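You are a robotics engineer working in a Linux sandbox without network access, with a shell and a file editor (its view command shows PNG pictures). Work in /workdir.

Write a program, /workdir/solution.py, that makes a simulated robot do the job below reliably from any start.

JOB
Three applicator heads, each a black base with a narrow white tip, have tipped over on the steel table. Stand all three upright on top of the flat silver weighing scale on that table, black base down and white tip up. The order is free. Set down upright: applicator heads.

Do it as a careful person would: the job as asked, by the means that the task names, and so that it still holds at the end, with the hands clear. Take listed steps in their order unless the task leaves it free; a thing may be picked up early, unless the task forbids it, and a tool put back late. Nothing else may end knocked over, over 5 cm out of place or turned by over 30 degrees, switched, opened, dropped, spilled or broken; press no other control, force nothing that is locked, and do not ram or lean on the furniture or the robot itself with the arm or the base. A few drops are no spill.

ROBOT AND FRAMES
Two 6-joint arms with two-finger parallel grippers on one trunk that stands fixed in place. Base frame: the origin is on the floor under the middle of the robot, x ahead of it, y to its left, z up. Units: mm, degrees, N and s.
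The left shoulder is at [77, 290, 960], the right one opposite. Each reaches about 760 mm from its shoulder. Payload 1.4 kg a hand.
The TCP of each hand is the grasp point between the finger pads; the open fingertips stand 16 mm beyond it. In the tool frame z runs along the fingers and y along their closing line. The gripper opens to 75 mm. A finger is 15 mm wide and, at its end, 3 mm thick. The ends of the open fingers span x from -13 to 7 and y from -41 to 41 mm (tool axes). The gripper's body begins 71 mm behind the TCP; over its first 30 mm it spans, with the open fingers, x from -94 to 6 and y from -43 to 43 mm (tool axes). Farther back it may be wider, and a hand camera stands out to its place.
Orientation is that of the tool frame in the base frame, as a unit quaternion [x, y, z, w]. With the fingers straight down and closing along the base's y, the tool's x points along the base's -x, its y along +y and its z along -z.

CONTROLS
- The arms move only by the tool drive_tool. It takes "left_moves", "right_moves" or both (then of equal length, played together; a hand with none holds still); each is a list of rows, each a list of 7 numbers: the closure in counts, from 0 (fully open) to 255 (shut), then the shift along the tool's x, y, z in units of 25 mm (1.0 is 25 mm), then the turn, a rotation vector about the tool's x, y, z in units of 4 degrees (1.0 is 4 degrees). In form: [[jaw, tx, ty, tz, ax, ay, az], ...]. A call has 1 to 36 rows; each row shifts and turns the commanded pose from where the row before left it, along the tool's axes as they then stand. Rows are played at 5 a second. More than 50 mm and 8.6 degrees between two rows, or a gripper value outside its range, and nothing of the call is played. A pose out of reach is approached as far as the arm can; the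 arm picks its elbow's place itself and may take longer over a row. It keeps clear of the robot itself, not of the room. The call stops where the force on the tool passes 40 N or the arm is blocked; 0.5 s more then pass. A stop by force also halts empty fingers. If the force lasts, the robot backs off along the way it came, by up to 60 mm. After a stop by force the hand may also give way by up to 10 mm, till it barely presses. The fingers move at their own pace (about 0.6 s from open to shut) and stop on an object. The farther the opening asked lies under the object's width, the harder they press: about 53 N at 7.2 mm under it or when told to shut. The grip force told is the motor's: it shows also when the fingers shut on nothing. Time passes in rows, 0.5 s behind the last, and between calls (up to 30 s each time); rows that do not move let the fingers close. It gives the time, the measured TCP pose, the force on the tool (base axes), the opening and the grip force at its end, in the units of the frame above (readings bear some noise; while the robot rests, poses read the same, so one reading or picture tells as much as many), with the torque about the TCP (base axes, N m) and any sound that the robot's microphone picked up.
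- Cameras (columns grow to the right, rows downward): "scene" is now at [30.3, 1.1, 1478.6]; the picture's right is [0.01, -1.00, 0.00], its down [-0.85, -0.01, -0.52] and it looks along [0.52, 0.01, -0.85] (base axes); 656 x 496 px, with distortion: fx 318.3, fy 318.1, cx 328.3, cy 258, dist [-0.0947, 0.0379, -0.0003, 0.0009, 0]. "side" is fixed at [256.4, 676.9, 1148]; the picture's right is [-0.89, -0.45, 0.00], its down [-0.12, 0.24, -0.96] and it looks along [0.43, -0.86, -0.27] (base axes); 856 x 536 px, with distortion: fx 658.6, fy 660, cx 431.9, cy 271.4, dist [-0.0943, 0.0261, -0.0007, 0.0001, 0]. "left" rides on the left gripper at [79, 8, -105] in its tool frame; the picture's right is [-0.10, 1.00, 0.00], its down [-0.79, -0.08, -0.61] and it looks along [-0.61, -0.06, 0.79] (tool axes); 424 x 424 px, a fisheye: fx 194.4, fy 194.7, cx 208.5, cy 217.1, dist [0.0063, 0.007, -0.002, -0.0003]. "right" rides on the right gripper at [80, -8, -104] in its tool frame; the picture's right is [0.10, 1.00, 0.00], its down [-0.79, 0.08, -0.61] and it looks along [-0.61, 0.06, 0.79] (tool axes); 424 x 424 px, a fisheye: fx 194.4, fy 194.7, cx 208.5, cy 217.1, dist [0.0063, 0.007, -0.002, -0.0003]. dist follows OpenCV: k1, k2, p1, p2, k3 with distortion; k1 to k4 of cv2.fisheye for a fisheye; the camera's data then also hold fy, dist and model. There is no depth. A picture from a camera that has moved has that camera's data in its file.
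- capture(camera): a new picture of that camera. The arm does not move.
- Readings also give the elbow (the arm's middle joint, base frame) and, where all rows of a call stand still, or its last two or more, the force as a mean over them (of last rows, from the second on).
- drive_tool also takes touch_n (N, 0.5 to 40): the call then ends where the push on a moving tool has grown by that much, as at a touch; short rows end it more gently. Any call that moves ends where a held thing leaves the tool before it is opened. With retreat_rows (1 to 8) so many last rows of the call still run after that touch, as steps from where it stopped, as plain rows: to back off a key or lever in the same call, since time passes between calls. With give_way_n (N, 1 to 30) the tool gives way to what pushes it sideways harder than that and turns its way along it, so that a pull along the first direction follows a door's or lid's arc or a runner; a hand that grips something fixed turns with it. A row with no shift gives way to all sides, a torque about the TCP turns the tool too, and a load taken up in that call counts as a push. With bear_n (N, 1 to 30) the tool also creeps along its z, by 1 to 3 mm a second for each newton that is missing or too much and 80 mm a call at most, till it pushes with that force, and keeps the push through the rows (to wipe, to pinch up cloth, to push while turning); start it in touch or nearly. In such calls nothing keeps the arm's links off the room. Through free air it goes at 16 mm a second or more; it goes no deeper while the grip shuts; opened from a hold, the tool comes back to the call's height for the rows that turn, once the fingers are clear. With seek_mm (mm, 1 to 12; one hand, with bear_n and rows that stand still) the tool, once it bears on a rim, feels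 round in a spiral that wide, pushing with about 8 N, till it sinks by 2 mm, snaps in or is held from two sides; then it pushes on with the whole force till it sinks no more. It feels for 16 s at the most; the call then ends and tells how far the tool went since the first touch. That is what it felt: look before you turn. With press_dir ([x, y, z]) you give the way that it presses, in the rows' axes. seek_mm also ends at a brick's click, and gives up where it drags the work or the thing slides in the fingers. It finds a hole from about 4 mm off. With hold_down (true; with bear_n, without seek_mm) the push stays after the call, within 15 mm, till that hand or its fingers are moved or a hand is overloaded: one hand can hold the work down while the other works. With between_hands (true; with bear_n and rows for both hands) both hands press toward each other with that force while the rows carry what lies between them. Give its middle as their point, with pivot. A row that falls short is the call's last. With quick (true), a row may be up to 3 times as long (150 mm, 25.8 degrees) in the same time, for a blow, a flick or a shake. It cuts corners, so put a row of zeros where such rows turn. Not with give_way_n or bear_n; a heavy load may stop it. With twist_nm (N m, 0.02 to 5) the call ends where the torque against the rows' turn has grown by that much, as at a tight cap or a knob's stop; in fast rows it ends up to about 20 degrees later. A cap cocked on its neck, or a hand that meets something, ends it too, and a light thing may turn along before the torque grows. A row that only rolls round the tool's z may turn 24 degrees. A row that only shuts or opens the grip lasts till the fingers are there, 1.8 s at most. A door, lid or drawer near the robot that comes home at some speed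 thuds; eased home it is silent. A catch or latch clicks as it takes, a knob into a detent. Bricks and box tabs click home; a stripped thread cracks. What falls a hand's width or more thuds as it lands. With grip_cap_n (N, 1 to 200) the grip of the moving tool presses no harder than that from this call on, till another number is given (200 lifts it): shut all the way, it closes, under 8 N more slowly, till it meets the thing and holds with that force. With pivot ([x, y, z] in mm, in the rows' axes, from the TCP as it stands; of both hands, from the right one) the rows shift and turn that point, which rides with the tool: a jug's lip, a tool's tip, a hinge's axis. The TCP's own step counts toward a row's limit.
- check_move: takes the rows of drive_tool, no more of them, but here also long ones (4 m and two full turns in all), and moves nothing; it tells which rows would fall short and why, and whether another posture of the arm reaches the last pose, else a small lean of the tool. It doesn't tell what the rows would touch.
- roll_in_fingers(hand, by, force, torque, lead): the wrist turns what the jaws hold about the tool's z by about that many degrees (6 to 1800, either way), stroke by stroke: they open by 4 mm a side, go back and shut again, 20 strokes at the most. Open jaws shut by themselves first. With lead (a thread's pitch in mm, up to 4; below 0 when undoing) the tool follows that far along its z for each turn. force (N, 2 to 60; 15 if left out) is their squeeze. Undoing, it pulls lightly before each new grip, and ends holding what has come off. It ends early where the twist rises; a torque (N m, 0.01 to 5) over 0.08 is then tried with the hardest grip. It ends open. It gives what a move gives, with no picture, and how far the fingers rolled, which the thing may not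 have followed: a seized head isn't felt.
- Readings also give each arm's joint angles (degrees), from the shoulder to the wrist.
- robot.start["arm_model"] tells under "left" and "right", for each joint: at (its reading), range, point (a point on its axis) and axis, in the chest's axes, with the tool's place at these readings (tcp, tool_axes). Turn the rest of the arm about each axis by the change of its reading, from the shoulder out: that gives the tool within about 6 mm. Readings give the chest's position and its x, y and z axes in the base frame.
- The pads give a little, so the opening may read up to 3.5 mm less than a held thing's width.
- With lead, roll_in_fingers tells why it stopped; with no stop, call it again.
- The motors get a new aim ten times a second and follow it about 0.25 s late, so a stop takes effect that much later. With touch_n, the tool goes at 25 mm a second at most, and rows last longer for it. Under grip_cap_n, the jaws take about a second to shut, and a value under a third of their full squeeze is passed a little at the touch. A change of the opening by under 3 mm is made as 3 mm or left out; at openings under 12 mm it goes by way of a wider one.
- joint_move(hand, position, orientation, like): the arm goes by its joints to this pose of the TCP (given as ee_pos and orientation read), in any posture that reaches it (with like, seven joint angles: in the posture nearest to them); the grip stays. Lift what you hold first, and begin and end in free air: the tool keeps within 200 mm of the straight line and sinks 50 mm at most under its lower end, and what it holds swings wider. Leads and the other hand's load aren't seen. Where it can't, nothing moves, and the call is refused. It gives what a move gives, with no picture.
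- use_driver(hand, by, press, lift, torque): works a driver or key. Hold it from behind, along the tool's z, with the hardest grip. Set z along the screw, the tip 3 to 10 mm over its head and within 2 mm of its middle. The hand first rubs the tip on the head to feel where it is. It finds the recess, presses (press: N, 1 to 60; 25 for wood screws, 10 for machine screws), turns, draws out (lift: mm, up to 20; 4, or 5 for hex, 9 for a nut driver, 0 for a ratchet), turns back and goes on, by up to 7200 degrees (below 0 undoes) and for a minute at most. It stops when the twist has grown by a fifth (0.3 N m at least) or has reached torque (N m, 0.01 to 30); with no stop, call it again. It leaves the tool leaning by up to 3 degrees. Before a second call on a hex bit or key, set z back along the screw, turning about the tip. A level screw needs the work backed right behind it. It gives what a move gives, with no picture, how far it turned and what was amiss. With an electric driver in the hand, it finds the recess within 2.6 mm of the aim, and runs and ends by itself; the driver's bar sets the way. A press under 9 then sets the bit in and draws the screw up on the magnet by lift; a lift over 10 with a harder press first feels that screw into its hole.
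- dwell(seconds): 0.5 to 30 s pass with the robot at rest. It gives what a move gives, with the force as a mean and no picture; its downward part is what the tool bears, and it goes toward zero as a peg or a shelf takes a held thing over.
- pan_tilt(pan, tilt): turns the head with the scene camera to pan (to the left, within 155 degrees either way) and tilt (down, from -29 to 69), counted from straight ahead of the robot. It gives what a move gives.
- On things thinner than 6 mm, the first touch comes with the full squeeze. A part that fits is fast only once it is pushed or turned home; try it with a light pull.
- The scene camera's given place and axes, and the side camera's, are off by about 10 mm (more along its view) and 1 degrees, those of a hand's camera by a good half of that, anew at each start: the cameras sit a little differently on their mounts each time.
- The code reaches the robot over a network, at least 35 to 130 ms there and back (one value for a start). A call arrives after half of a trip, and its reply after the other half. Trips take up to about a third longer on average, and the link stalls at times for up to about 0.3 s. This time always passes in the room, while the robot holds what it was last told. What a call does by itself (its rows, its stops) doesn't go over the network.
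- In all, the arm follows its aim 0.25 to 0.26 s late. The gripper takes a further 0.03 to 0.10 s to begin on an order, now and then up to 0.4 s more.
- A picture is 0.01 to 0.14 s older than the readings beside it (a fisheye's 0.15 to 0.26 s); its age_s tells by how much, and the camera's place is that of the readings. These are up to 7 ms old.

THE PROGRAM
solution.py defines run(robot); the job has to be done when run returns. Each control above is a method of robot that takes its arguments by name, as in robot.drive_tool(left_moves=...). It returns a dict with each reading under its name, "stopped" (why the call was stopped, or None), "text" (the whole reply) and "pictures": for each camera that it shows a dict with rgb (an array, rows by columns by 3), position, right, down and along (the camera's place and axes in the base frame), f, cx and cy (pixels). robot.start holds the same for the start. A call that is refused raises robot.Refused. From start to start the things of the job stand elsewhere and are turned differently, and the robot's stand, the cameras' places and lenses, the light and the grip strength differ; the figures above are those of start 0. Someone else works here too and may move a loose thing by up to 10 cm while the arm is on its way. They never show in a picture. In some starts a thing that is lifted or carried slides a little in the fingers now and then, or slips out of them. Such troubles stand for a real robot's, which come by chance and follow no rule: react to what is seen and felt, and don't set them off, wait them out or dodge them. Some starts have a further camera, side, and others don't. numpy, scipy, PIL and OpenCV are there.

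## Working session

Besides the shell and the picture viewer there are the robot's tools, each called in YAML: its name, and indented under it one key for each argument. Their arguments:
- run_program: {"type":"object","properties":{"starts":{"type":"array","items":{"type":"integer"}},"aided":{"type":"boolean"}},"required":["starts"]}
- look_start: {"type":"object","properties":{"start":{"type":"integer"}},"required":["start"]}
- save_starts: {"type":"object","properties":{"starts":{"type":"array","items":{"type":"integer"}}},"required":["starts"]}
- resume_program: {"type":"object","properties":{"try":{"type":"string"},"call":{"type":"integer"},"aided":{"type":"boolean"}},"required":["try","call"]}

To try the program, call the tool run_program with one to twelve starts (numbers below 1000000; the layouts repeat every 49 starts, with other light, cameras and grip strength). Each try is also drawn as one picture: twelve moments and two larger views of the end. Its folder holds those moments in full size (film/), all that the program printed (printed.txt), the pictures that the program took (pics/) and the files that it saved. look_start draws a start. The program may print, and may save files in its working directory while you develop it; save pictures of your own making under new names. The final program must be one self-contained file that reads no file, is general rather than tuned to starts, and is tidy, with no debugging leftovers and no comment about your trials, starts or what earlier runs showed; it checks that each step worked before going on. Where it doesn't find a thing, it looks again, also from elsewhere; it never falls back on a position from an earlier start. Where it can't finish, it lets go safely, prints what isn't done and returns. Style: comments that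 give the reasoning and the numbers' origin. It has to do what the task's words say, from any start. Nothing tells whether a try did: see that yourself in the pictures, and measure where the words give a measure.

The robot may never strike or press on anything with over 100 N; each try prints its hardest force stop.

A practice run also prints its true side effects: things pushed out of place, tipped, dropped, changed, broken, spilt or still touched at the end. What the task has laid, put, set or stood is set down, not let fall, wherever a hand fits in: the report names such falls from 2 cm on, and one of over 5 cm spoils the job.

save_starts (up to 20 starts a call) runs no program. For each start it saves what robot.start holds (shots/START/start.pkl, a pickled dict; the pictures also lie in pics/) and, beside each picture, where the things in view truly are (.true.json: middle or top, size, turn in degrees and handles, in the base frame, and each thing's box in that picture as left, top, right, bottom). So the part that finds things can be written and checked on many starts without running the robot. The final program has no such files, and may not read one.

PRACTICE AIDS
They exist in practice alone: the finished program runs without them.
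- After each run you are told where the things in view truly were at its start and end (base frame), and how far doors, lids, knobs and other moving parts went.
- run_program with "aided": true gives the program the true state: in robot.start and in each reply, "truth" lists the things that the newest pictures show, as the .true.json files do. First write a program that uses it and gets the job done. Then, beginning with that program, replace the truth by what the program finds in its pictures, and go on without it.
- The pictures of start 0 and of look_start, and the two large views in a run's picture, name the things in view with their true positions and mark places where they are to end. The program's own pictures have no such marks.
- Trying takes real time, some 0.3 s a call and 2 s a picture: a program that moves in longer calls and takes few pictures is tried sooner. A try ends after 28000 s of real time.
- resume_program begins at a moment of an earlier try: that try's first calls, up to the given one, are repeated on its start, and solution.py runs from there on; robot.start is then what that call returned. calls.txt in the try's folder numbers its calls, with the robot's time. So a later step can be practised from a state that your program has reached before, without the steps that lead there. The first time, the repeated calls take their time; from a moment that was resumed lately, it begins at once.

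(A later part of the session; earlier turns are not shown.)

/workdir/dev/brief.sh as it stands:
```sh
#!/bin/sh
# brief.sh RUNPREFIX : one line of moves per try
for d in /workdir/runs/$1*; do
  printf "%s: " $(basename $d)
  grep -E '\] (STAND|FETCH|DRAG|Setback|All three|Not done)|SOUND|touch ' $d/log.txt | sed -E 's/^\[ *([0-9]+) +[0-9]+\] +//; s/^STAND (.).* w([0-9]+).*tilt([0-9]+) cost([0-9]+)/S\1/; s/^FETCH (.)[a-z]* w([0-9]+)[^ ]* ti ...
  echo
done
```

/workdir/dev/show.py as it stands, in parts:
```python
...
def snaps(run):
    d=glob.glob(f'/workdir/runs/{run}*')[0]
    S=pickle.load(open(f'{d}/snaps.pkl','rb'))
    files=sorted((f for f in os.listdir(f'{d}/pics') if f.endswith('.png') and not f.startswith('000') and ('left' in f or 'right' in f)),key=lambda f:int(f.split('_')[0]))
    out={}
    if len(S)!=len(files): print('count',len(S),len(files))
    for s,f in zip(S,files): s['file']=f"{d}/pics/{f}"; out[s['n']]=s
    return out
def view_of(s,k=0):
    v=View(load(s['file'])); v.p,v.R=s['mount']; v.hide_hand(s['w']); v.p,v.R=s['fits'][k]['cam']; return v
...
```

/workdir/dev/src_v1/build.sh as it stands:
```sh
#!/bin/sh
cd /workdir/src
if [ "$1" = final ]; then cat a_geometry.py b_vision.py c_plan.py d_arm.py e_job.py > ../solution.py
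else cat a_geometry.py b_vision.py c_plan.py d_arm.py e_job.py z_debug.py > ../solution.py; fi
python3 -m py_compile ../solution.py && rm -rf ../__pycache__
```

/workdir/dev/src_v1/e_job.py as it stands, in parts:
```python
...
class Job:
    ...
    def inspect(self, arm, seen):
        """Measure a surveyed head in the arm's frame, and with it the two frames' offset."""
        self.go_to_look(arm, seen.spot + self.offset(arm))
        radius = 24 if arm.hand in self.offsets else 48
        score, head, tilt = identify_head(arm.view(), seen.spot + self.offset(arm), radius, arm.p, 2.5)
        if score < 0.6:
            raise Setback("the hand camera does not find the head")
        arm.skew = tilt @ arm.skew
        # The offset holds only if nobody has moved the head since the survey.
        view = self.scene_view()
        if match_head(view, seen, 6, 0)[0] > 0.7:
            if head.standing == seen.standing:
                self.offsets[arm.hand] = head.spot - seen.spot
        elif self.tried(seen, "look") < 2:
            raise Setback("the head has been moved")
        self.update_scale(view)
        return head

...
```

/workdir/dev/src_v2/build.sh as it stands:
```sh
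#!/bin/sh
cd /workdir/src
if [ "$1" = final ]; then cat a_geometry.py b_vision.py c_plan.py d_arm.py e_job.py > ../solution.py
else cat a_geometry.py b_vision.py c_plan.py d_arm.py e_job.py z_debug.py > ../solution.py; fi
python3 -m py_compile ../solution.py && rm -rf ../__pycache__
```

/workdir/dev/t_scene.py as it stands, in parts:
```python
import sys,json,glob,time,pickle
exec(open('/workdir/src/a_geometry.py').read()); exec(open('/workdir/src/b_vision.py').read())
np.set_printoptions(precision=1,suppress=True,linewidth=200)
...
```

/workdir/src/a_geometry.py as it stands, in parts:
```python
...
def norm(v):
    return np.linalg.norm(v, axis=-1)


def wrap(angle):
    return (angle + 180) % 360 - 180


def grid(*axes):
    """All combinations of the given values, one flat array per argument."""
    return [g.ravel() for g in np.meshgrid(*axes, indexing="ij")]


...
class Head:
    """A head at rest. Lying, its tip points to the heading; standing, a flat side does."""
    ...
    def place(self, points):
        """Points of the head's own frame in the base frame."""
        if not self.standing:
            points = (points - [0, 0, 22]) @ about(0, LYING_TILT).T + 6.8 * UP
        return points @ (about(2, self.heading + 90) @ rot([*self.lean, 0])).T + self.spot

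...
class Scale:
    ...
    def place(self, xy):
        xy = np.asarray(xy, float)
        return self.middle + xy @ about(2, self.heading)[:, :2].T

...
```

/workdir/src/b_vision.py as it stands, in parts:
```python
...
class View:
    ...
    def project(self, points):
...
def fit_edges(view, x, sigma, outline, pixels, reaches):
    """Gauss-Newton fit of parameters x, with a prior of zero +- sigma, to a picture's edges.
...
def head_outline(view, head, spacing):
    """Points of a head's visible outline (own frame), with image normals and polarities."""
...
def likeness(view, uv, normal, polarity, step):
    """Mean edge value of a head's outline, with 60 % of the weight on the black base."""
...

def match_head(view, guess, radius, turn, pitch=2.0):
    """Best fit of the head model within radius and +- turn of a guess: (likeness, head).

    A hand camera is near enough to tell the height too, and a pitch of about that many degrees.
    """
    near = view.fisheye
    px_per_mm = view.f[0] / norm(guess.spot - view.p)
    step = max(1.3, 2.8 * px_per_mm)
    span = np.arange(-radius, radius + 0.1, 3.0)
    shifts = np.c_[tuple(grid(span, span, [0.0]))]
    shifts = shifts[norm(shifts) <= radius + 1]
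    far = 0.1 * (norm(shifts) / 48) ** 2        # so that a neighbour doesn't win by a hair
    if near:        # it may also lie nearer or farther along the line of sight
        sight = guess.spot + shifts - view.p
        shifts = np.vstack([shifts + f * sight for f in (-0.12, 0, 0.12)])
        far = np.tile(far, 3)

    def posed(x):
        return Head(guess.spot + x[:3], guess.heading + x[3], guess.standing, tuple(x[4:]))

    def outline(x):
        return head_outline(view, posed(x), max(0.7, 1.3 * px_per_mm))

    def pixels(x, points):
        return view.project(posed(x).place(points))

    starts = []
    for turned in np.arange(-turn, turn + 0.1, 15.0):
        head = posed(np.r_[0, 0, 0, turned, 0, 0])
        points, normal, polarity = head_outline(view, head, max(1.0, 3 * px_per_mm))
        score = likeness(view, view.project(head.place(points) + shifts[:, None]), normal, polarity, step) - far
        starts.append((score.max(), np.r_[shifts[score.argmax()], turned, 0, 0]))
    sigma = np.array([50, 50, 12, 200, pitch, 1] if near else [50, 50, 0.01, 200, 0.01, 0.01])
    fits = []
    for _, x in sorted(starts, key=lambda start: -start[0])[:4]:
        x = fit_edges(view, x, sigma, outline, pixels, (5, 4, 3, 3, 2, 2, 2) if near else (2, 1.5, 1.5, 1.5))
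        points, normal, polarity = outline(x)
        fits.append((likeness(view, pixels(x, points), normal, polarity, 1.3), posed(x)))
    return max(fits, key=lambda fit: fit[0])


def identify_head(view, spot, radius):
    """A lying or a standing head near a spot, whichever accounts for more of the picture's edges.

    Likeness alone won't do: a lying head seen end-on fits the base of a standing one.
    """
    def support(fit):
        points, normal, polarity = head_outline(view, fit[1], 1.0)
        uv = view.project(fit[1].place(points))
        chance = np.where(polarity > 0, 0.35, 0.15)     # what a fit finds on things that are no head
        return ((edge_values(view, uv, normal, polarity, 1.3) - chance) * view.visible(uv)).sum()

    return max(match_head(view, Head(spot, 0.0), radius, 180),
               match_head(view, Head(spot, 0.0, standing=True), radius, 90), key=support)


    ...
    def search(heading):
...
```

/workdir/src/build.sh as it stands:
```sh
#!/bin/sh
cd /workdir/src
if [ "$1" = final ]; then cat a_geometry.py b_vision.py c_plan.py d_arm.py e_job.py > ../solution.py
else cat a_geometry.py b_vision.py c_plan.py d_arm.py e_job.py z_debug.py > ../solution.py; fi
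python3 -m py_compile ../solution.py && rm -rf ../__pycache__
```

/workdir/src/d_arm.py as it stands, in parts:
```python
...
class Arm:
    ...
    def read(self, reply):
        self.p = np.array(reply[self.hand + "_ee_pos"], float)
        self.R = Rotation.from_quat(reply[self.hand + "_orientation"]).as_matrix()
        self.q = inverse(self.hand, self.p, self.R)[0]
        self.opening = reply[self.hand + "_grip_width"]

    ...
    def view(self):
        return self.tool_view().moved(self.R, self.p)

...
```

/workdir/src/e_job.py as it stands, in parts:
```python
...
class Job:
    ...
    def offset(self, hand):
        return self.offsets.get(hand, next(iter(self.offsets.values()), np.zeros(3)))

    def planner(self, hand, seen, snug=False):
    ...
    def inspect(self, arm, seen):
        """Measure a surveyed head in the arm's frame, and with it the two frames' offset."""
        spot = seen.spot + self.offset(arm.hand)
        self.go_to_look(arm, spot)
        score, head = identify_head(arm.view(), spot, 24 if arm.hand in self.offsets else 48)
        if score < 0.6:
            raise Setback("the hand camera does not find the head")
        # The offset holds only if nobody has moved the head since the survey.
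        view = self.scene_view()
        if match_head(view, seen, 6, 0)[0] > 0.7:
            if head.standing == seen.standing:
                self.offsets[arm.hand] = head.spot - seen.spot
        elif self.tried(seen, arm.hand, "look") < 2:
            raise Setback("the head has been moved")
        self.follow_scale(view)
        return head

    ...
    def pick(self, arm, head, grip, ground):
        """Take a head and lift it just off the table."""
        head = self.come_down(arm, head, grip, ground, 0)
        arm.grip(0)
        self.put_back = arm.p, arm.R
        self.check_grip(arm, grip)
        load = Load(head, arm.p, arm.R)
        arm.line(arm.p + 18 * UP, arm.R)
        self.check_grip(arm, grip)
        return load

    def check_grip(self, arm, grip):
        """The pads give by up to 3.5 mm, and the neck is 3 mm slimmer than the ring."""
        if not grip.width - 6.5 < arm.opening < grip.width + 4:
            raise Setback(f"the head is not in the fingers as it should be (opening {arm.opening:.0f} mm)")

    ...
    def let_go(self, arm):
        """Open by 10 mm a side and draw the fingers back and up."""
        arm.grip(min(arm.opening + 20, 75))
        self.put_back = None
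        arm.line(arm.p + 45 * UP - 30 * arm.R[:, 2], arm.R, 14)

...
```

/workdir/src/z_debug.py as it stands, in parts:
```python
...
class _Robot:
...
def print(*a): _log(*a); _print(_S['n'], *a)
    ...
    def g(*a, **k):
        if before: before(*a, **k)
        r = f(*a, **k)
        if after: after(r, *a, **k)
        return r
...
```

```bash
cd /workdir; python3 - <<'E'
p='src/b_vision.py'
s=open(p).read()
i=s.index("def match_head"); j=s.index("def identify_head")
new='''def match_head(view, guess, radius, turn, pitch=2.0):
    """Best fit of the head model within radius and +- turn of a guess: (likeness, head).

    A hand camera is near enough to tell the height too, and a pitch of about that many degrees.
    """
    near = view.fisheye
    px_per_mm = view.f[0] / norm(guess.spot - view.p)
    step = max(1.3, 2.8 * px_per_mm)
    span = np.arange(-radius, radius + 0.1, 3.0)
    shifts = np.c_[tuple(grid(span, span, [0.0]))]
    shifts = shifts[norm(shifts) <= radius + 1]
    if near:        # it may also lie nearer or farther along the line of sight
        shifts = np.vstack([shifts + f * (guess.spot + shifts - view.p) for f in (-0.12, 0, 0.12)])

    def handicap(shift):
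        """Keeps a neighbour from winning by a hair."""
        return 0.12 * np.minimum(norm(shift) / 60, 1) ** 2

    def posed(x):
        return Head(guess.spot + x[:3], guess.heading + x[3], guess.standing, tuple(x[4:]))

    def outline(x):
        return head_outline(view, posed(x), max(0.7, 1.3 * px_per_mm))

    def pixels(x, points):
        return view.project(posed(x).place(points))

    starts = []
    for turned in np.arange(-turn, turn + 0.1, 15.0):
        head = posed(np.r_[0, 0, 0, turned, 0, 0])
        points, normal, polarity = head_outline(view, head, max(1.0, 3 * px_per_mm))
        uv = view.project(head.place(points) + shifts[:, None])
        score = likeness(view, uv, normal, polarity, step) - handicap(shifts)
        starts.append((score.max(), np.r_[shifts[score.argmax()], turned, 0, 0]))
    sigma = np.array([50, 50, 12, 200, pitch, 1] if near else [50, 50, 0.01, 200, 0.01, 0.01])
    fits = []
    for _, x in sorted(starts, key=lambda start: -start[0])[:4]:
        x = fit_edges(view, x, sigma, outline, pixels, (5, 4, 3, 3, 2, 2, 2) if near else (2, 1.5, 1.5, 1.5))
        points, normal, polarity = outline(x)
        fits.append((likeness(view, pixels(x, points), normal, polarity, 1.3), posed(x)))
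    return max(fits, key=lambda fit: fit[0] - handicap(fit[1].spot - guess.spot))


'''
s=s[:i]+new+s[j:]
open(p,'w').write(s)
p='src/e_job.py'
s=open(p).read()
old='''        return self.offsets.get(hand, next(iter(self.offsets.values()), np.zeros(3)))
'''
new='''        """The level part is mostly the scene camera's error, so the other arm's is a fair first guess."""
        return self.offsets.get(hand, next(iter(self.offsets.values()), np.zeros(3)) * [1, 1, 0])
'''
assert old in s
s=s.replace(old,new)
old='''        score, head = identify_head(arm.view(), spot, 24 if arm.hand in self.offsets else 48)
        if score < 0.6:
'''
new='''        radius = 24 if arm.hand in self.offsets else 48
        score, head = identify_head(arm.view(), spot, radius)
        if score < 0.6 or norm(head.spot - spot) > radius + 24:
'''
assert old in s
s=s.replace(old,new)
open(p,'w').write(s)
E
cd dev; cat > t14.py <<'E'
# regression: redo every logged hand-camera fit with the present matcher
from show import *
tot=0;chg=0
for d in sorted(glob.glob('/workdir/runs/'+sys.argv[1]+'*')):
    run=os.path.basename(d); S=snaps(run); L=open(d+'/log.txt').read().split('\n')
    for n,s in S.items():
        F=s['fits']
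        if not F or len(F)>2: continue
        v=view_of(s); g=Head(*F[0]['guess'])
        if len(F)==2:
            sc,h=identify_head(v,g.spot,24)
            f=[f for f in F if f['head'][2]==h.standing][0]
            insp=[l for l in L if 'inspected' in l and int(l[1:4])==n+1]
            was=('STANDING' in insp[0]) if insp else True
            if was!=h.standing: print(run,n,'kind changed',h)
        else:
            load_look=any('spot' in l and int(l[1:4])==n for l in L if l)
            sc,h=match_head(v,g,9,0,pitch=10) if load_look else match_head(v,g,15,15)
            f=F[0]
        o=Head(*f['head']); tot+=1
        if norm(o.spot-h.spot)>2.5 or abs(wrap(o.heading-h.heading))>6 and not h.standing:
            chg+=1; print(run,n,len(F),f"{f['score']:.2f}->{sc:.2f}",h.spot-o.spot,f'{wrap(h.heading-o.heading):.0f}','old d',o.spot-g.spot,flush=True)
print(chg,tot)
E
(python3 t13.py 6 > /tmp/a.txt &) ; python3 t14.py 016; sleep 20; cat /tmp/a.txt
```

```text
016_start50022 6 2 0.84->0.83 [-1.6 -1.6  1.2] -3 old d [22.2 35.2 -7.1]
016_start50022 117 1 0.74->0.75 [  1.1  -8.9 -34.2] 1 old d [ 0.2  3.1 14.8]
016_start50022 127 2 0.97->0.84 [-25.8 -14.1   4.1] 32 old d [ 2.8  0.6 11.1]
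016_start60038 120 2 0.96->0.64 [ 19.4   1.7 -24.7] -101 old d [  8.  -15.1  17.4]
016_start60051 141 2 0.84->0.80 [ 21.8 -12.1 -17.1] 17 old d [-1.4  4.9 23.2]
016_start60051 144 1 0.80->0.78 [-6.8  3.5  4.4] -0 old d [-8.   2.9  9.2]
016_start60051 154 1 0.78->0.80 [ 5.6 -2.6 -2.2] 2 old d [0.3 0.8 2.4]
016_start60051 157 1 0.80->0.80 [-5.6 -0.8 -1. ] -11 old d [ 14.7 -10.5  -7.3]
016_start60051 213 2 0.83->0.58 [12.5  0.5 -3.7] 93 old d [ 7.7 -3.4 14.1]
9 423
016_start50022 6 0.84 ['0.73 [-6.  9. 11.] h41 dz22', '0.92 [104.   0.   2.] h-84 dz22']
```

```bash
cd /workdir; python3 - <<'E'
p='src/b_vision.py'
s=open(p).read()
old=s[s.index("    shifts = np.c_[tuple(grid(span, span, [0.0]))]"):s.index("    def handicap(shift):")]
new='''    if near:        # steps along the line of sight hardly show, so they are coarse
        shifts = np.c_[tuple(grid(np.arange(-48, 49, 12.0), span, span))] @ np.linalg.svd([guess.spot - view.p])[2]
    else:
        shifts = np.c_[tuple(grid(span, span, [0.0]))]
    shifts = shifts[(norm(shifts[:, :2]) <= radius + 1) & (np.abs(shifts[:, 2]) <= min(radius, 18))]

'''
s=s.replace(old,new)
open(p,'w').write(s)
p='src/e_job.py'
s=open(p).read()
old='''        self.check_grip(arm, grip)
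        self.let_go(arm)
        score, stood = identify_head(arm.view(), spot, 21)
'''
new='''        self.check_grip(arm, grip)
        spot = spot + arm.p - p
        self.let_go(arm)
        score, stood = identify_head(arm.view(), spot, 21)
'''
assert old in s
s=s.replace(old,new)
open(p,'w').write(s)
E
cd dev; sed -i 's/sc,h=identify_head(v,g.spot,24)/sc,h=identify_head(v,g.spot,48 if norm(F[0]["head"][0]-g.spot)>22 and any("inspected" in l and int(l[1:4])==n+1 for l in L if l) else 21)/' t14.py
(python3 t13.py 7 > /tmp/a.txt &) ; python3 t14.py 016; sleep 30; cat /tmp/a.txt
```

```text
016_start50036 59 2 0.89->0.89 [ 2.3  2.2 -1.4] 3 old d [-3.8  0.   0.3]
016_start60025 80 1 0.97->0.96 [-1.  -1.7 -0. ] -6 old d [ 2.3 -2.4 -0.5]
016_start60051 141 2 0.84->0.97 [ -8.4 -13.1  -1.2] -63 old d [-1.4  4.9 23.2]
016_start60051 144 1 0.80->0.79 [-3.   1.5  1.9] -0 old d [-8.   2.9  9.2]
016_start60051 146 1 0.78->0.79 [ 4.6 -1.3 -1.8] 4 old d [ 1.3  0.1 -0.6]
016_start60051 152 1 0.77->0.79 [ 3.2 -0.8 -0.8] 3 old d [-12.   10.1   5. ]
016_start60051 157 1 0.80->0.82 [ 4.  -3.8 -1.8] -3 old d [ 14.7 -10.5  -7.3]
7 423
2 144 1.2855996870332294
```

```bash
cd /workdir/dev; sleep 30; cat /tmp/a.txt; python3 t13.py 7; sed -n '/def stand(self, arm/,/def fetch/p' ../src/e_job.py | tail -16
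```

```text
2 144 1.2855996870332294
0 168 1.112496703863144
            arm.travel(load.p + 20 * UP, load.R, self.ground(arm, seen), load.points())
            self.follow_scale(self.scene_view())
            carry(26)
        load = self.look_at_load(arm, load)
        spot, p, R = carry(26)
        if not arm.touch_down(p, R, 18, 26):
            raise Setback("the scale is not under the head")
        self.check_grip(arm, grip)
        spot = spot + arm.p - p
        self.let_go(arm)
        score, stood = identify_head(arm.view(), spot, 21)
        if score < 0.55 or not stood.standing:
            raise Setback("the head was not seen to stay upright")
        self.note_standing(arm, stood, seen)

    def fetch(self, arm, seen, head, grip, goal):
```

```bash
cd /workdir; src/build.sh; python3 -c "
print([(s, s%49) for s in [70001,70123,70246,70369,70492,70615,70738,70861,70984,71107,71230,71353]])"
```

```text
[(70001, 29), (70123, 4), (70246, 29), (70369, 5), (70492, 30), (70615, 6), (70738, 31), (70861, 7), (70984, 32), (71107, 8), (71230, 33), (71353, 9)]
```

run_program:
  starts: [70001,70123,70246,70369,70492,70615,70738,70861,70984,71107,71230,71353]

```text
start 70001: the program ran to its end; ended at 296 s after 152 calls; force stops 0; side effects: none; picture: runs/017_start70001/film.png
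truly, at the start (base frame, mm): applicator head middle [600.0, -132.0, 807.0], turned 0.0 degrees; parts scale middle [591.0, 42.0, 809.0], turned 101.0 degrees; applicator head middle [630.0, 188.0, 807.0], turned 0.0 degrees; applicator head middle [700.0, -132.0, 807.0], turned 0.0 degrees; parts scale tare button middle [665.0, 112.0, 819.0], slid to -0.0 (shut 0.0, open 2.0)
truly, at the end (base frame, mm): applicator head middle [597.0, 67.0, 840.0], turned 100.0 degrees; parts scale middle [591.0, 42.0, 809.0], turned 101.0 degrees; applicator head middle [534.0, 58.0, 840.0], turned 70.0 degrees; applicator head middle [569.0, 2.0, 840.0], turned 123.0 degrees; empty tray middle [706.0, -480.0, 807.0], turned -90.0 degrees
truly, parts that move: parts scale tare button slides from 0 (shut) to 2 (open) mm: -0 at the start, -0 to -0 on the way, -0 at the end; spray bottle trigger turns from 0 (shut) to 20 (open) degrees: -0 at the start, -0 to -0 on the way, -0 at the end; inspection lamp switch slides from 0 (shut) to 2 (open) mm: -0 at the start, -0 to -0 on the way, -0 at the end
152 All three heads stand upright on the scale.

start 70123: the program ran to its end; ended at 306 s after 176 calls; force stops 0; side effects: none; picture: runs/017_start70123/film.png
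truly, at the start (base frame, mm): applicator head middle [600.0, -182.0, 807.0], turned 0.0 degrees; parts scale middle [669.0, -4.0, 809.0], turned 87.0 degrees; applicator head middle [630.0, 138.0, 807.0], turned 0.0 degrees; applicator head middle [700.0, -182.0, 807.0], turned 0.0 degrees
truly, at the end (base frame, mm): applicator head middle [669.0, -25.0, 840.0], turned 112.0 degrees; parts scale middle [669.0, -4.0, 809.0], turned 87.0 degrees; applicator head middle [625.0, 36.0, 840.0], turned 86.0 degrees; applicator head middle [606.0, -42.0, 840.0], turned 113.0 degrees
truly, parts that move: parts scale tare button slides from 0 (shut) to 2 (open) mm: -0 at the start, -0 to -0 on the way, -0 at the end; spray bottle trigger turns from 0 (shut) to 20 (open) degrees: -0 at the start, -0 to -0 on the way, -0 at the end; inspection lamp switch slides from 0 (shut) to 2 (open) mm: -0 at the start, -0 to -0 on the way, -0 at the end
176 All three heads stand upright on the scale.

start 70246: the program ran to its end; ended at 271 s after 148 calls; force stops 0; side effects: none; picture: runs/017_start70246/film.png
truly, at the start (base frame, mm): applicator head middle [600.0, -132.0, 807.0], turned 0.0 degrees; parts scale middle [591.0, 42.0, 809.0], turned 101.0 degrees; applicator head middle [630.0, 188.0, 807.0], turned 0.0 degrees; applicator head middle [700.0, -132.0, 807.0], turned 0.0 degrees
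truly, at the end (base frame, mm): applicator head middle [601.0, 45.0, 840.0], turned 94.0 degrees; parts scale middle [591.0, 42.0, 809.0], turned 101.0 degrees; applicator head middle [526.0, 73.0, 840.0], turned 65.0 degrees; applicator head middle [565.0, -5.0, 840.0], turned 125.0 degrees; empty tray middle [706.0, -480.0, 807.0], turned -90.0 degrees
truly, parts that move: parts scale tare button slides from 0 (shut) to 2 (open) mm: -0 at the start, -0 to -0 on the way, -0 at the end; spray bottle trigger turns from 0 (shut) to 20 (open) degrees: -0 at the start, -0 to -0 on the way, -0 at the end; inspection lamp switch slides from 0 (shut) to 2 (open) mm: -0 at the start, -0 to -0 on the way, -0 at the end
148 All three heads stand upright on the scale.

start 70369: the program ran to its end; ended at 315 s after 175 calls; force stops 0; side effects: none; picture: runs/017_start70369/film.png
truly, at the start (base frame, mm): applicator head middle [600.0, -82.0, 807.0], turned 0.0 degrees; parts scale middle [574.0, 85.0, 809.0], turned 89.0 degrees; applicator head middle [630.0, 238.0, 807.0], turned 0.0 degrees; applicator head middle [700.0, -82.0, 807.0], turned 0.0 degrees; parts scale tare button middle [661.0, 138.0, 819.0], slid to -0.0 (shut 0.0, open 2.0)
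truly, at the end (base frame, mm): applicator head middle [587.0, 116.0, 840.0], turned 109.0 degrees; parts scale middle [574.0, 85.0, 809.0], turned 89.0 degrees; applicator head middle [519.0, 115.0, 840.0], turned 67.0 degrees; applicator head middle [561.0, 66.0, 840.0], turned 128.0 degrees; empty tray middle [706.0, -430.0, 807.0], turned -90.0 degrees
truly, parts that move: parts scale tare button slides from 0 (shut) to 2 (open) mm: -0 at the start, -0 to -0 on the way, -0 at the end; spray bottle trigger turns from 0 (shut) to 20 (open) degrees: -0 at the start, -0 to -0 on the way, -0 at the end; inspection lamp switch slides from 0 (shut) to 2 (open) mm: -0 at the start, -0 to -0 on the way, -0 at the end
175 All three heads stand upright on the scale.

start 70492: the program ran to its end; ended at 344 s after 191 calls; force stops 0; side effects: none; picture: runs/017_start70492/film.png
truly, at the start (base frame, mm): applicator head middle [600.0, -82.0, 807.0], turned 0.0 degrees; parts scale middle [582.0, 115.0, 809.0], turned 91.0 degrees; applicator head middle [630.0, 238.0, 807.0], turned 0.0 degrees; applicator head middle [700.0, -82.0, 807.0], turned 0.0 degrees; parts scale tare button middle [667.0, 171.0, 819.0], slid to -0.0 (shut 0.0, open 2.0)
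truly, at the end (base frame, mm): applicator head middle [574.0, 145.0, 840.0], turned 114.0 degrees; parts scale middle [582.0, 115.0, 809.0], turned 91.0 degrees; applicator head middle [516.0, 156.0, 840.0], turned 71.0 degrees; applicator head middle [545.0, 85.0, 840.0], turned 126.0 degrees; empty tray middle [706.0, -430.0, 807.0], turned -90.0 degrees
truly, parts that move: parts scale tare button slides from 0 (shut) to 2 (open) mm: -0 at the start, -0 to -0 on the way, -0 at the end; spray bottle trigger turns from 0 (shut) to 20 (open) degrees: -0 at the start, -0 to -0 on the way, -0 at the end; inspection lamp switch slides from 0 (shut) to 2 (open) mm: -0 at the start, -0 to -0 on the way, -0 at the end
191 All three heads stand upright on the scale.

start 70615: the program ran to its end; ended at 304 s after 172 calls; force stops 0; side effects: none; picture: runs/017_start70615/film.png
truly, at the start (base frame, mm): applicator head middle [600.0, -82.0, 807.0], turned 0.0 degrees; parts scale middle [587.0, 84.0, 809.0], turned -74.0 degrees; applicator head middle [630.0, 238.0, 807.0], turned 0.0 degrees; applicator head middle [700.0, -82.0, 807.0], turned 0.0 degrees; parts scale tare button middle [519.0, 8.0, 819.0], slid to -0.0 (shut 0.0, open 2.0)
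truly, at the end (base frame, mm): applicator head middle [590.0, 105.0, 840.0], turned 97.0 degrees; parts scale middle [587.0, 84.0, 809.0], turned -74.0 degrees; applicator head middle [526.0, 95.0, 840.0], turned 64.0 degrees; applicator head middle [557.0, 44.0, 840.0], turned 124.0 degrees; empty tray middle [706.0, -430.0, 807.0], turned -90.0 degrees
truly, parts that move: parts scale tare button slides from 0 (shut) to 2 (open) mm: -0 at the start, -0 to -0 on the way, -0 at the end; spray bottle trigger turns from 0 (shut) to 20 (open) degrees: -0 at the start, -0 to -0 on the way, -0 at the end
172 All three heads stand upright on the scale.

start 70738: the program ran to its end; ended at 273 s after 147 calls; force stops 0; side effects: none; picture: runs/017_start70738/film.png
truly, at the start (base frame, mm): applicator head middle [600.0, -132.0, 807.0], turned 0.0 degrees; parts scale middle [598.0, 36.0, 809.0], turned 87.0 degrees; applicator head middle [630.0, 188.0, 807.0], turned 0.0 degrees; applicator head middle [700.0, -132.0, 807.0], turned 0.0 degrees; parts scale tare button middle [687.0, 86.0, 819.0], slid to -0.0 (shut 0.0, open 2.0)
truly, at the end (base frame, mm): applicator head middle [647.0, 10.0, 840.0], turned 143.0 degrees; parts scale middle [598.0, 36.0, 809.0], turned 87.0 degrees; applicator head middle [543.0, 29.0, 840.0], turned 59.0 degrees; applicator head middle [605.0, 6.0, 840.0], turned 108.0 degrees; empty tray middle [706.0, -480.0, 807.0], turned -90.0 degrees
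truly, parts that move: parts scale tare button slides from 0 (shut) to 2 (open) mm: -0 at the start, -0 to -0 on the way, -0 at the end; spray bottle trigger turns from 0 (shut) to 20 (open) degrees: -0 at the start, -0 to -0 on the way, -0 at the end; inspection lamp switch slides from 0 (shut) to 2 (open) mm: -0 at the start, -0 to -0 on the way, -0 at the end
147 All three heads stand upright on the scale.

start 70861: the program ran to its end; ended at 320 s after 168 calls; force stops 0; side effects: none; picture: runs/017_start70861/film.png
truly, at the start (base frame, mm): applicator head middle [600.0, -82.0, 807.0], turned 0.0 degrees; parts scale middle [644.0, 77.0, 809.0], turned -84.0 degrees; applicator head middle [630.0, 238.0, 807.0], turned 0.0 degrees; applicator head middle [700.0, -82.0, 807.0], turned 0.0 degrees; parts scale tare button middle [564.0, 14.0, 819.0], slid to -0.0 (shut 0.0, open 2.0)
truly, at the end (base frame, mm): applicator head middle [644.0, 48.0, 840.0], turned 119.0 degrees; parts scale middle [644.0, 77.0, 809.0], turned -84.0 degrees; applicator head middle [675.0, 119.0, 840.0], turned 39.0 degrees; applicator head middle [596.0, 81.0, 840.0], turned 102.0 degrees; empty tray middle [706.0, -430.0, 807.0], turned -90.0 degrees
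truly, parts that move: parts scale tare button slides from 0 (shut) to 2 (open) mm: -0 at the start, -0 to -0 on the way, -0 at the end; spray bottle trigger turns from 0 (shut) to 20 (open) degrees: -0 at the start, -0 to -0 on the way, -0 at the end; inspection lamp switch slides from 0 (shut) to 2 (open) mm: -0 at the start, -0 to -0 on the way, -0 at the end
168 All three heads stand upright on the scale.

start 70984: the program ran to its end; ended at 306 s after 170 calls; force stops 0; side effects: none; picture: runs/017_start70984/film.png
truly, at the start (base frame, mm): applicator head middle [600.0, -82.0, 807.0], turned 0.0 degrees; parts scale middle [628.0, 66.0, 809.0], turned -87.0 degrees; applicator head middle [630.0, 238.0, 807.0], turned 0.0 degrees; applicator head middle [700.0, -82.0, 807.0], turned 0.0 degrees; parts scale tare button middle [545.0, 7.0, 819.0], slid to -0.0 (shut 0.0, open 2.0)
truly, at the end (base frame, mm): applicator head middle [662.0, 31.0, 840.0], turned 137.0 degrees; parts scale middle [628.0, 66.0, 809.0], turned -87.0 degrees; applicator head middle [688.0, 111.0, 840.0], turned 60.0 degrees; applicator head middle [600.0, 48.0, 840.0], turned 114.0 degrees; empty tray middle [706.0, -430.0, 807.0], turned -90.0 degrees
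truly, parts that move: parts scale tare button slides from 0 (shut) to 2 (open) mm: -0 at the start, -0 to -0 on the way, -0 at the end; spray bottle trigger turns from 0 (shut) to 20 (open) degrees: -0 at the start, -0 to -0 on the way, -0 at the end; inspection lamp switch slides from 0 (shut) to 2 (open) mm: -0 at the start, -0 to -0 on the way, -0 at the end
170 All three heads stand upright on the scale.

start 71107: the program ran to its end; ended at 345 s after 190 calls; force stops 0; side effects: none; picture: runs/017_start71107/film.png
truly, at the start (base frame, mm): applicator head middle [650.0, -182.0, 807.0], turned 0.0 degrees; parts scale middle [695.0, -20.0, 809.0], turned 74.0 degrees; applicator head middle [680.0, 138.0, 807.0], turned 0.0 degrees; applicator head middle [750.0, -182.0, 807.0], turned 0.0 degrees
truly, at the end (base frame, mm): applicator head middle [683.0, -44.0, 840.0], turned 124.0 degrees; parts scale middle [695.0, -20.0, 809.0], turned 74.0 degrees; applicator head middle [655.0, 34.0, 840.0], turned 63.0 degrees; applicator head middle [621.0, -46.0, 840.0], turned 115.0 degrees
truly, parts that move: parts scale tare button slides from 0 (shut) to 2 (open) mm: -0 at the start, -0 to -0 on the way, -0 at the end; spray bottle trigger turns from 0 (shut) to 20 (open) degrees: -0 at the start, -0 to -0 on the way, -0 at the end; inspection lamp switch slides from 0 (shut) to 2 (open) mm: -0 at the start, -0 to -0 on the way, -0 at the end
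190 All three heads stand upright on the scale.

start 71230: the program ran to its end; ended at 366 s after 196 calls; force stops 0; side effects: none; picture: runs/017_start71230/film.png
truly, at the start (base frame, mm): applicator head middle [600.0, -82.0, 807.0], turned 0.0 degrees; parts scale middle [641.0, 90.0, 809.0], turned -1.0 degrees; applicator head middle [630.0, 238.0, 807.0], turned 0.0 degrees; applicator head middle [700.0, -82.0, 807.0], turned 0.0 degrees; parts scale tare button middle [694.0, 3.0, 819.0], slid to -0.0 (shut 0.0, open 2.0)
truly, at the end (base frame, mm): applicator head middle [648.0, 72.0, 840.0], turned 120.0 degrees; parts scale middle [641.0, 90.0, 809.0], turned -1.0 degrees; applicator head middle [616.0, 130.0, 840.0], turned 73.0 degrees; applicator head middle [606.0, 53.0, 840.0], turned 125.0 degrees; empty tray middle [706.0, -430.0, 807.0], turned -90.0 degrees
truly, parts that move: parts scale tare button slides from 0 (shut) to 2 (open) mm: -0 at the start, -0 to -0 on the way, -0 at the end; spray bottle trigger turns from 0 (shut) to 20 (open) degrees: -0 at the start, -0 to -0 on the way, -0 at the end; inspection lamp switch slides from 0 (shut) to 2 (open) mm: -0 at the start, -0 to -0 on the way, -0 at the end
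196 All three heads stand upright on the scale.

start 71353: the program ran to its end; ended at 314 s after 174 calls; force stops 0; side effects: none; picture: runs/017_start71353/film.png
truly, at the start (base frame, mm): applicator head middle [600.0, -132.0, 807.0], turned 0.0 degrees; parts scale middle [619.0, 44.0, 809.0], turned -99.0 degrees; applicator head middle [630.0, 188.0, 807.0], turned 0.0 degrees; applicator head middle [700.0, -132.0, 807.0], turned 0.0 degrees; parts scale tare button middle [525.0, 4.0, 819.0], slid to -0.0 (shut 0.0, open 2.0)
truly, at the end (base frame, mm): applicator head middle [661.0, 6.0, 840.0], turned 127.0 degrees; parts scale middle [619.0, 44.0, 809.0], turned -99.0 degrees; applicator head middle [567.0, 84.0, 840.0], turned 46.0 degrees; applicator head middle [596.0, 5.0, 840.0], turned 81.0 degrees; empty tray middle [706.0, -480.0, 807.0], turned -90.0 degrees
truly, parts that move: parts scale tare button slides from 0 (shut) to 2 (open) mm: -0 at the start, -0 to -0 on the way, -0 at the end; spray bottle trigger turns from 0 (shut) to 20 (open) degrees: -0 at the start, -0 to -0 on the way, -0 at the end; inspection lamp switch slides from 0 (shut) to 2 (open) mm: -0 at the start, -0 to -0 on the way, -0 at the end
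174 All three heads stand upright on the scale.
```

```bash
cd /workdir; dev/brief.sh 017; grep -E "SURVEY|spot|touch" runs/017_start70738/log.txt | cut -c1-170; cat dev/moved.py | head -30
```

```text
017_start70001: Sr (8) Dr48 Fr30t40 (2) Sr (9) Fl43t34 (1) Sl (2) OK 
017_start70123: Fr43t31 (0) Sr (3) Dr48 Fr43t26 (1) Sr (2) Fl43t34 (1) Sl (15) OK 
017_start70246: Fr43t31 (2) Sr (10) Dr48 Sr (9) Fl43t34 (2) Sl (2) OK 
017_start70369: Fr43t34 (2) Sr (13) Dr54 Fr43t26 (2) Sr (15) Fl43t34 (1) Sl (-1) OK 
017_start70492: Fr43t34 (1) Sr (7) Dr54 Fr43t26 (2) Sr (6) Dl42 Fl30t20 (5) Sl (9) OK 
017_start70615: Fr43t34 (2) Sr (8) Dr54 Fr43t31 (3) Sr (9) Fl43t31 (0) Sl (-0) OK 
017_start70738: Fr43t31 (1) Sr (13) Dr48 Sr (15) Fl43t34 (-0) Sl (9) OK 
017_start70861: Fr43t34 (1) Sr (9) Dr54 Fr30t40 (1) Sr (9) Fl43t34 (-0) Sl (7) OK 
017_start70984: Fr43t34 (-0) Sr (13) Dr54 Fr43t31 (2) Sr (14) Fl43t34 (1) Sl (12) OK 
017_start71107: Fr43t34 (0) Sr (5) Dr63 Fr43t34 (0) Sr (6) Dl42 Fl43t26 (0) Sl (11) OK 
017_start71230: Fr43t34 (1) Sr (6) Dr54 Fr30t25 (-3) Sr (6) Dl42 Fl43t21 (4) Sl (-5) OK 
017_start71353: Fr43t31 (4) Sr (12) Dr48 Fr30t30 (2) Sr (10) Fl43t34 (0) Sl (3) OK 
[  4     8] SURVEY edge 476.0 ['[ 588.8 -118.7  800. ] h-90', '[ 689.5 -119.4  800. ] h-89', '[627.2 205.7 800. ] h-88'] 
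[ 23    38]    touch True [-1.6 -1.1  1.2]
[ 27    47] SURVEY edge 476.0 ['[ 689.5 -119.4  800. ] h-89', '[ 522.6 -100.7  800. ] h-91', '[627.2 205.6 800. ] h-88'] 
[ 30    53]   spot [638.9  18.8 821.2] az44 tilt55 of 61 inset60
[ 40    71]   spot [638.9  18.8 821.2] az44 tilt55 of 61 inset60
[ 43    79]   spot [638.9  18.8 821.2] az44 tilt55 of 64 inset60
[ 50    89]    touch True [ 4.7  2.  13.5]
[ 55    99] SURVEY edge 476.0 ['[640.6  22.4 818. ] h52 STANDING DONE', '[ 689.5 -119.5  800. ] h-89', '[627.1 205.6 800. ] h-89'] 
[ 67   130] SURVEY edge 476.0 ['[640.6  22.4 818. ] h51 STANDING DONE', '[ 548.3 -110.5  800. ] h-82', '[627.  205.7 800. ] h-89'] 
[ 70   136]   spot [590.9  23.2 820.4] az16 tilt62 of 65 inset60
[ 80   154]   spot [590.9  23.2 820.4] az16 tilt60 of 63 inset60
[ 83   161]   spot [590.2  13.2 820.4] az16 tilt64 of 67 inset50
[ 90   171]    touch True [ 4.5  2.9 15.9]
[ 95   181] SURVEY edge 476.0 ['[642.7  22.5 818. ] h45 STANDING DONE', '[598.6  19.7 818. ] h12 STANDING DONE', '[627.1 205.6 800. ] h-89'] 
[115   214]    touch True [ 3.9 -0.2 -0.7]
[119   222] SURVEY edge 476.0 ['[642.3  22.6 818. ] h46 STANDING DONE', '[598.6  19.7 818. ] h12 STANDING DONE', '[574.4 294.1 800. ] h-111'] 
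[122   228]   spot [540.7  25.3 813.1] az-30 tilt61 of 64 inset60
[132   246]   spot [540.7  25.3 813.1] az-30 tilt62 of 65 inset60
[135   253]   spot [540.7  25.3 813.1] az-30 tilt62 of 65 inset60
[142   263]    touch True [ 2.2 -1.4  9.9]
[147   272] SURVEY edge 476.0 ['[642.2  22.6 818. ] h45 STANDING DONE', '[598.5  19.8 818. ] h10 STANDING DONE', '[536.2  43.4 818. ] h-33 STANDING DONE'] 
import re,glob,sys,numpy as np
for d in sorted(sum((glob.glob(f'/workdir/runs/{a}*') for a in sys.argv[1:]),[])):
    last=None; acted=0
    for l in open(d+'/log.txt'):
        if 'in place' in l: acted=1
        if 'SURVEY' in l and '[([' in l:
            T=np.array([t[0] for t in eval(l[l.index('[(['):])])
            if last is not None:
                n=sum(np.linalg.norm(last-t,axis=1).min()>6 for t in T)
                if n>acted: print(d[-9:],l[:12],last.tolist(),'->',T.tolist())
            last=T; acted=0
```

```bash
cd /workdir; cat > dev/dist.py <<'E'
import re,glob,sys,numpy as np
def vec(s): return np.array([float(x) for x in s.split()])
for d in sorted(sum((glob.glob(f'/workdir/runs/{a}*') for a in sys.argv[1:]),[])):
    last=None; acted=0; sc=None; out=[]; L=open(d+'/log.txt').read().split('\n'); w0=None
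    for k,l in enumerate(L):
        if 'in place' in l: acted=1
        m=re.search(r'scale \(\) \S+ \[(.*?)\]',l)
        if m:
            s=vec(m[1])
            if sc is not None and np.linalg.norm(s-sc)>6: out.append(f'{l[:11]} scale {s-sc}')
            sc=s
        if 'SURVEY' in l:
            T=np.array([vec(x) for x in re.findall(r"'\[(.*?)\]",l)])
            if last is not None and len(T) and len(last):
                n=sum(np.linalg.norm(last-t,axis=1).min()>6 for t in T)
                if n>acted: out.append(f'{l[:11]} heads {last.tolist()} -> {T.tolist()}')
            last=T; acted=0
        m=re.search(r'grip 0 -> (\S+)',l)
        if m: w0=float(m[1])
        elif ' grip ' in l: w0=None
        m=re.search(r'err .* w(\S+) F',l)
        if m and w0 and abs(float(m[1])-w0)>0.8: out.append(f'{l[:11]} width {w0}->{m[1]}'); w0=float(m[1])
        m=re.search(r'fit (\S+) .* d \[(.*?)\] lean \[(.*?)\]',l)
        if m and k+1<len(L) and ' spot ' in L[k+1] and (np.linalg.norm(vec(m[2]))>6 or abs(vec(m[3])[0])>7 or float(m[1])<0.7): out.append(f'{l[:11]} load {m[1]} d {vec(m[2])} lean {vec(m[3])}')
        if 'STOP' in l or 'SOUND' in l or 'Setback' in l: out.append(l[:120])
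    if out: print(d[-14:],*out,sep='\n   ')
E
python3 dev/dist.py 016 017
```

```text
016_start50001
   [106   204] load 0.68 d [ 0.2 -0.4 -0.6] lean [2.  0.1]
   [156   292] load 0.72 d [3.  0.1 5.3] lean [ 5.7 -0.3]
016_start50022
   [ 39    75] scale [65.   4.2]
   [117   226] load 0.74 d [ 0.2  3.1 14.8] lean [ 8.6 -0.2]
016_start60051
   [161   281] Setback: the fingers do not get into place.
017_start70246
   [ 43    78] load 0.94 d [ 4.4  1.  -3. ] lean [8.4 0.1]
017_start70615
   [ 43    76] load 0.91 d [ 2.4  5.1 -3.4] lean [5.  0.1]
017_start71107
   [ 43    79] load 0.77 d [1.6 1.  6.9] lean [5.7 0.3]
017_start71230
   [113   220] load 0.61 d [-0.1  0.4  0.6] lean [-1.   0.1]
017_start71353
   [159   294] width 30.7->29.8
```

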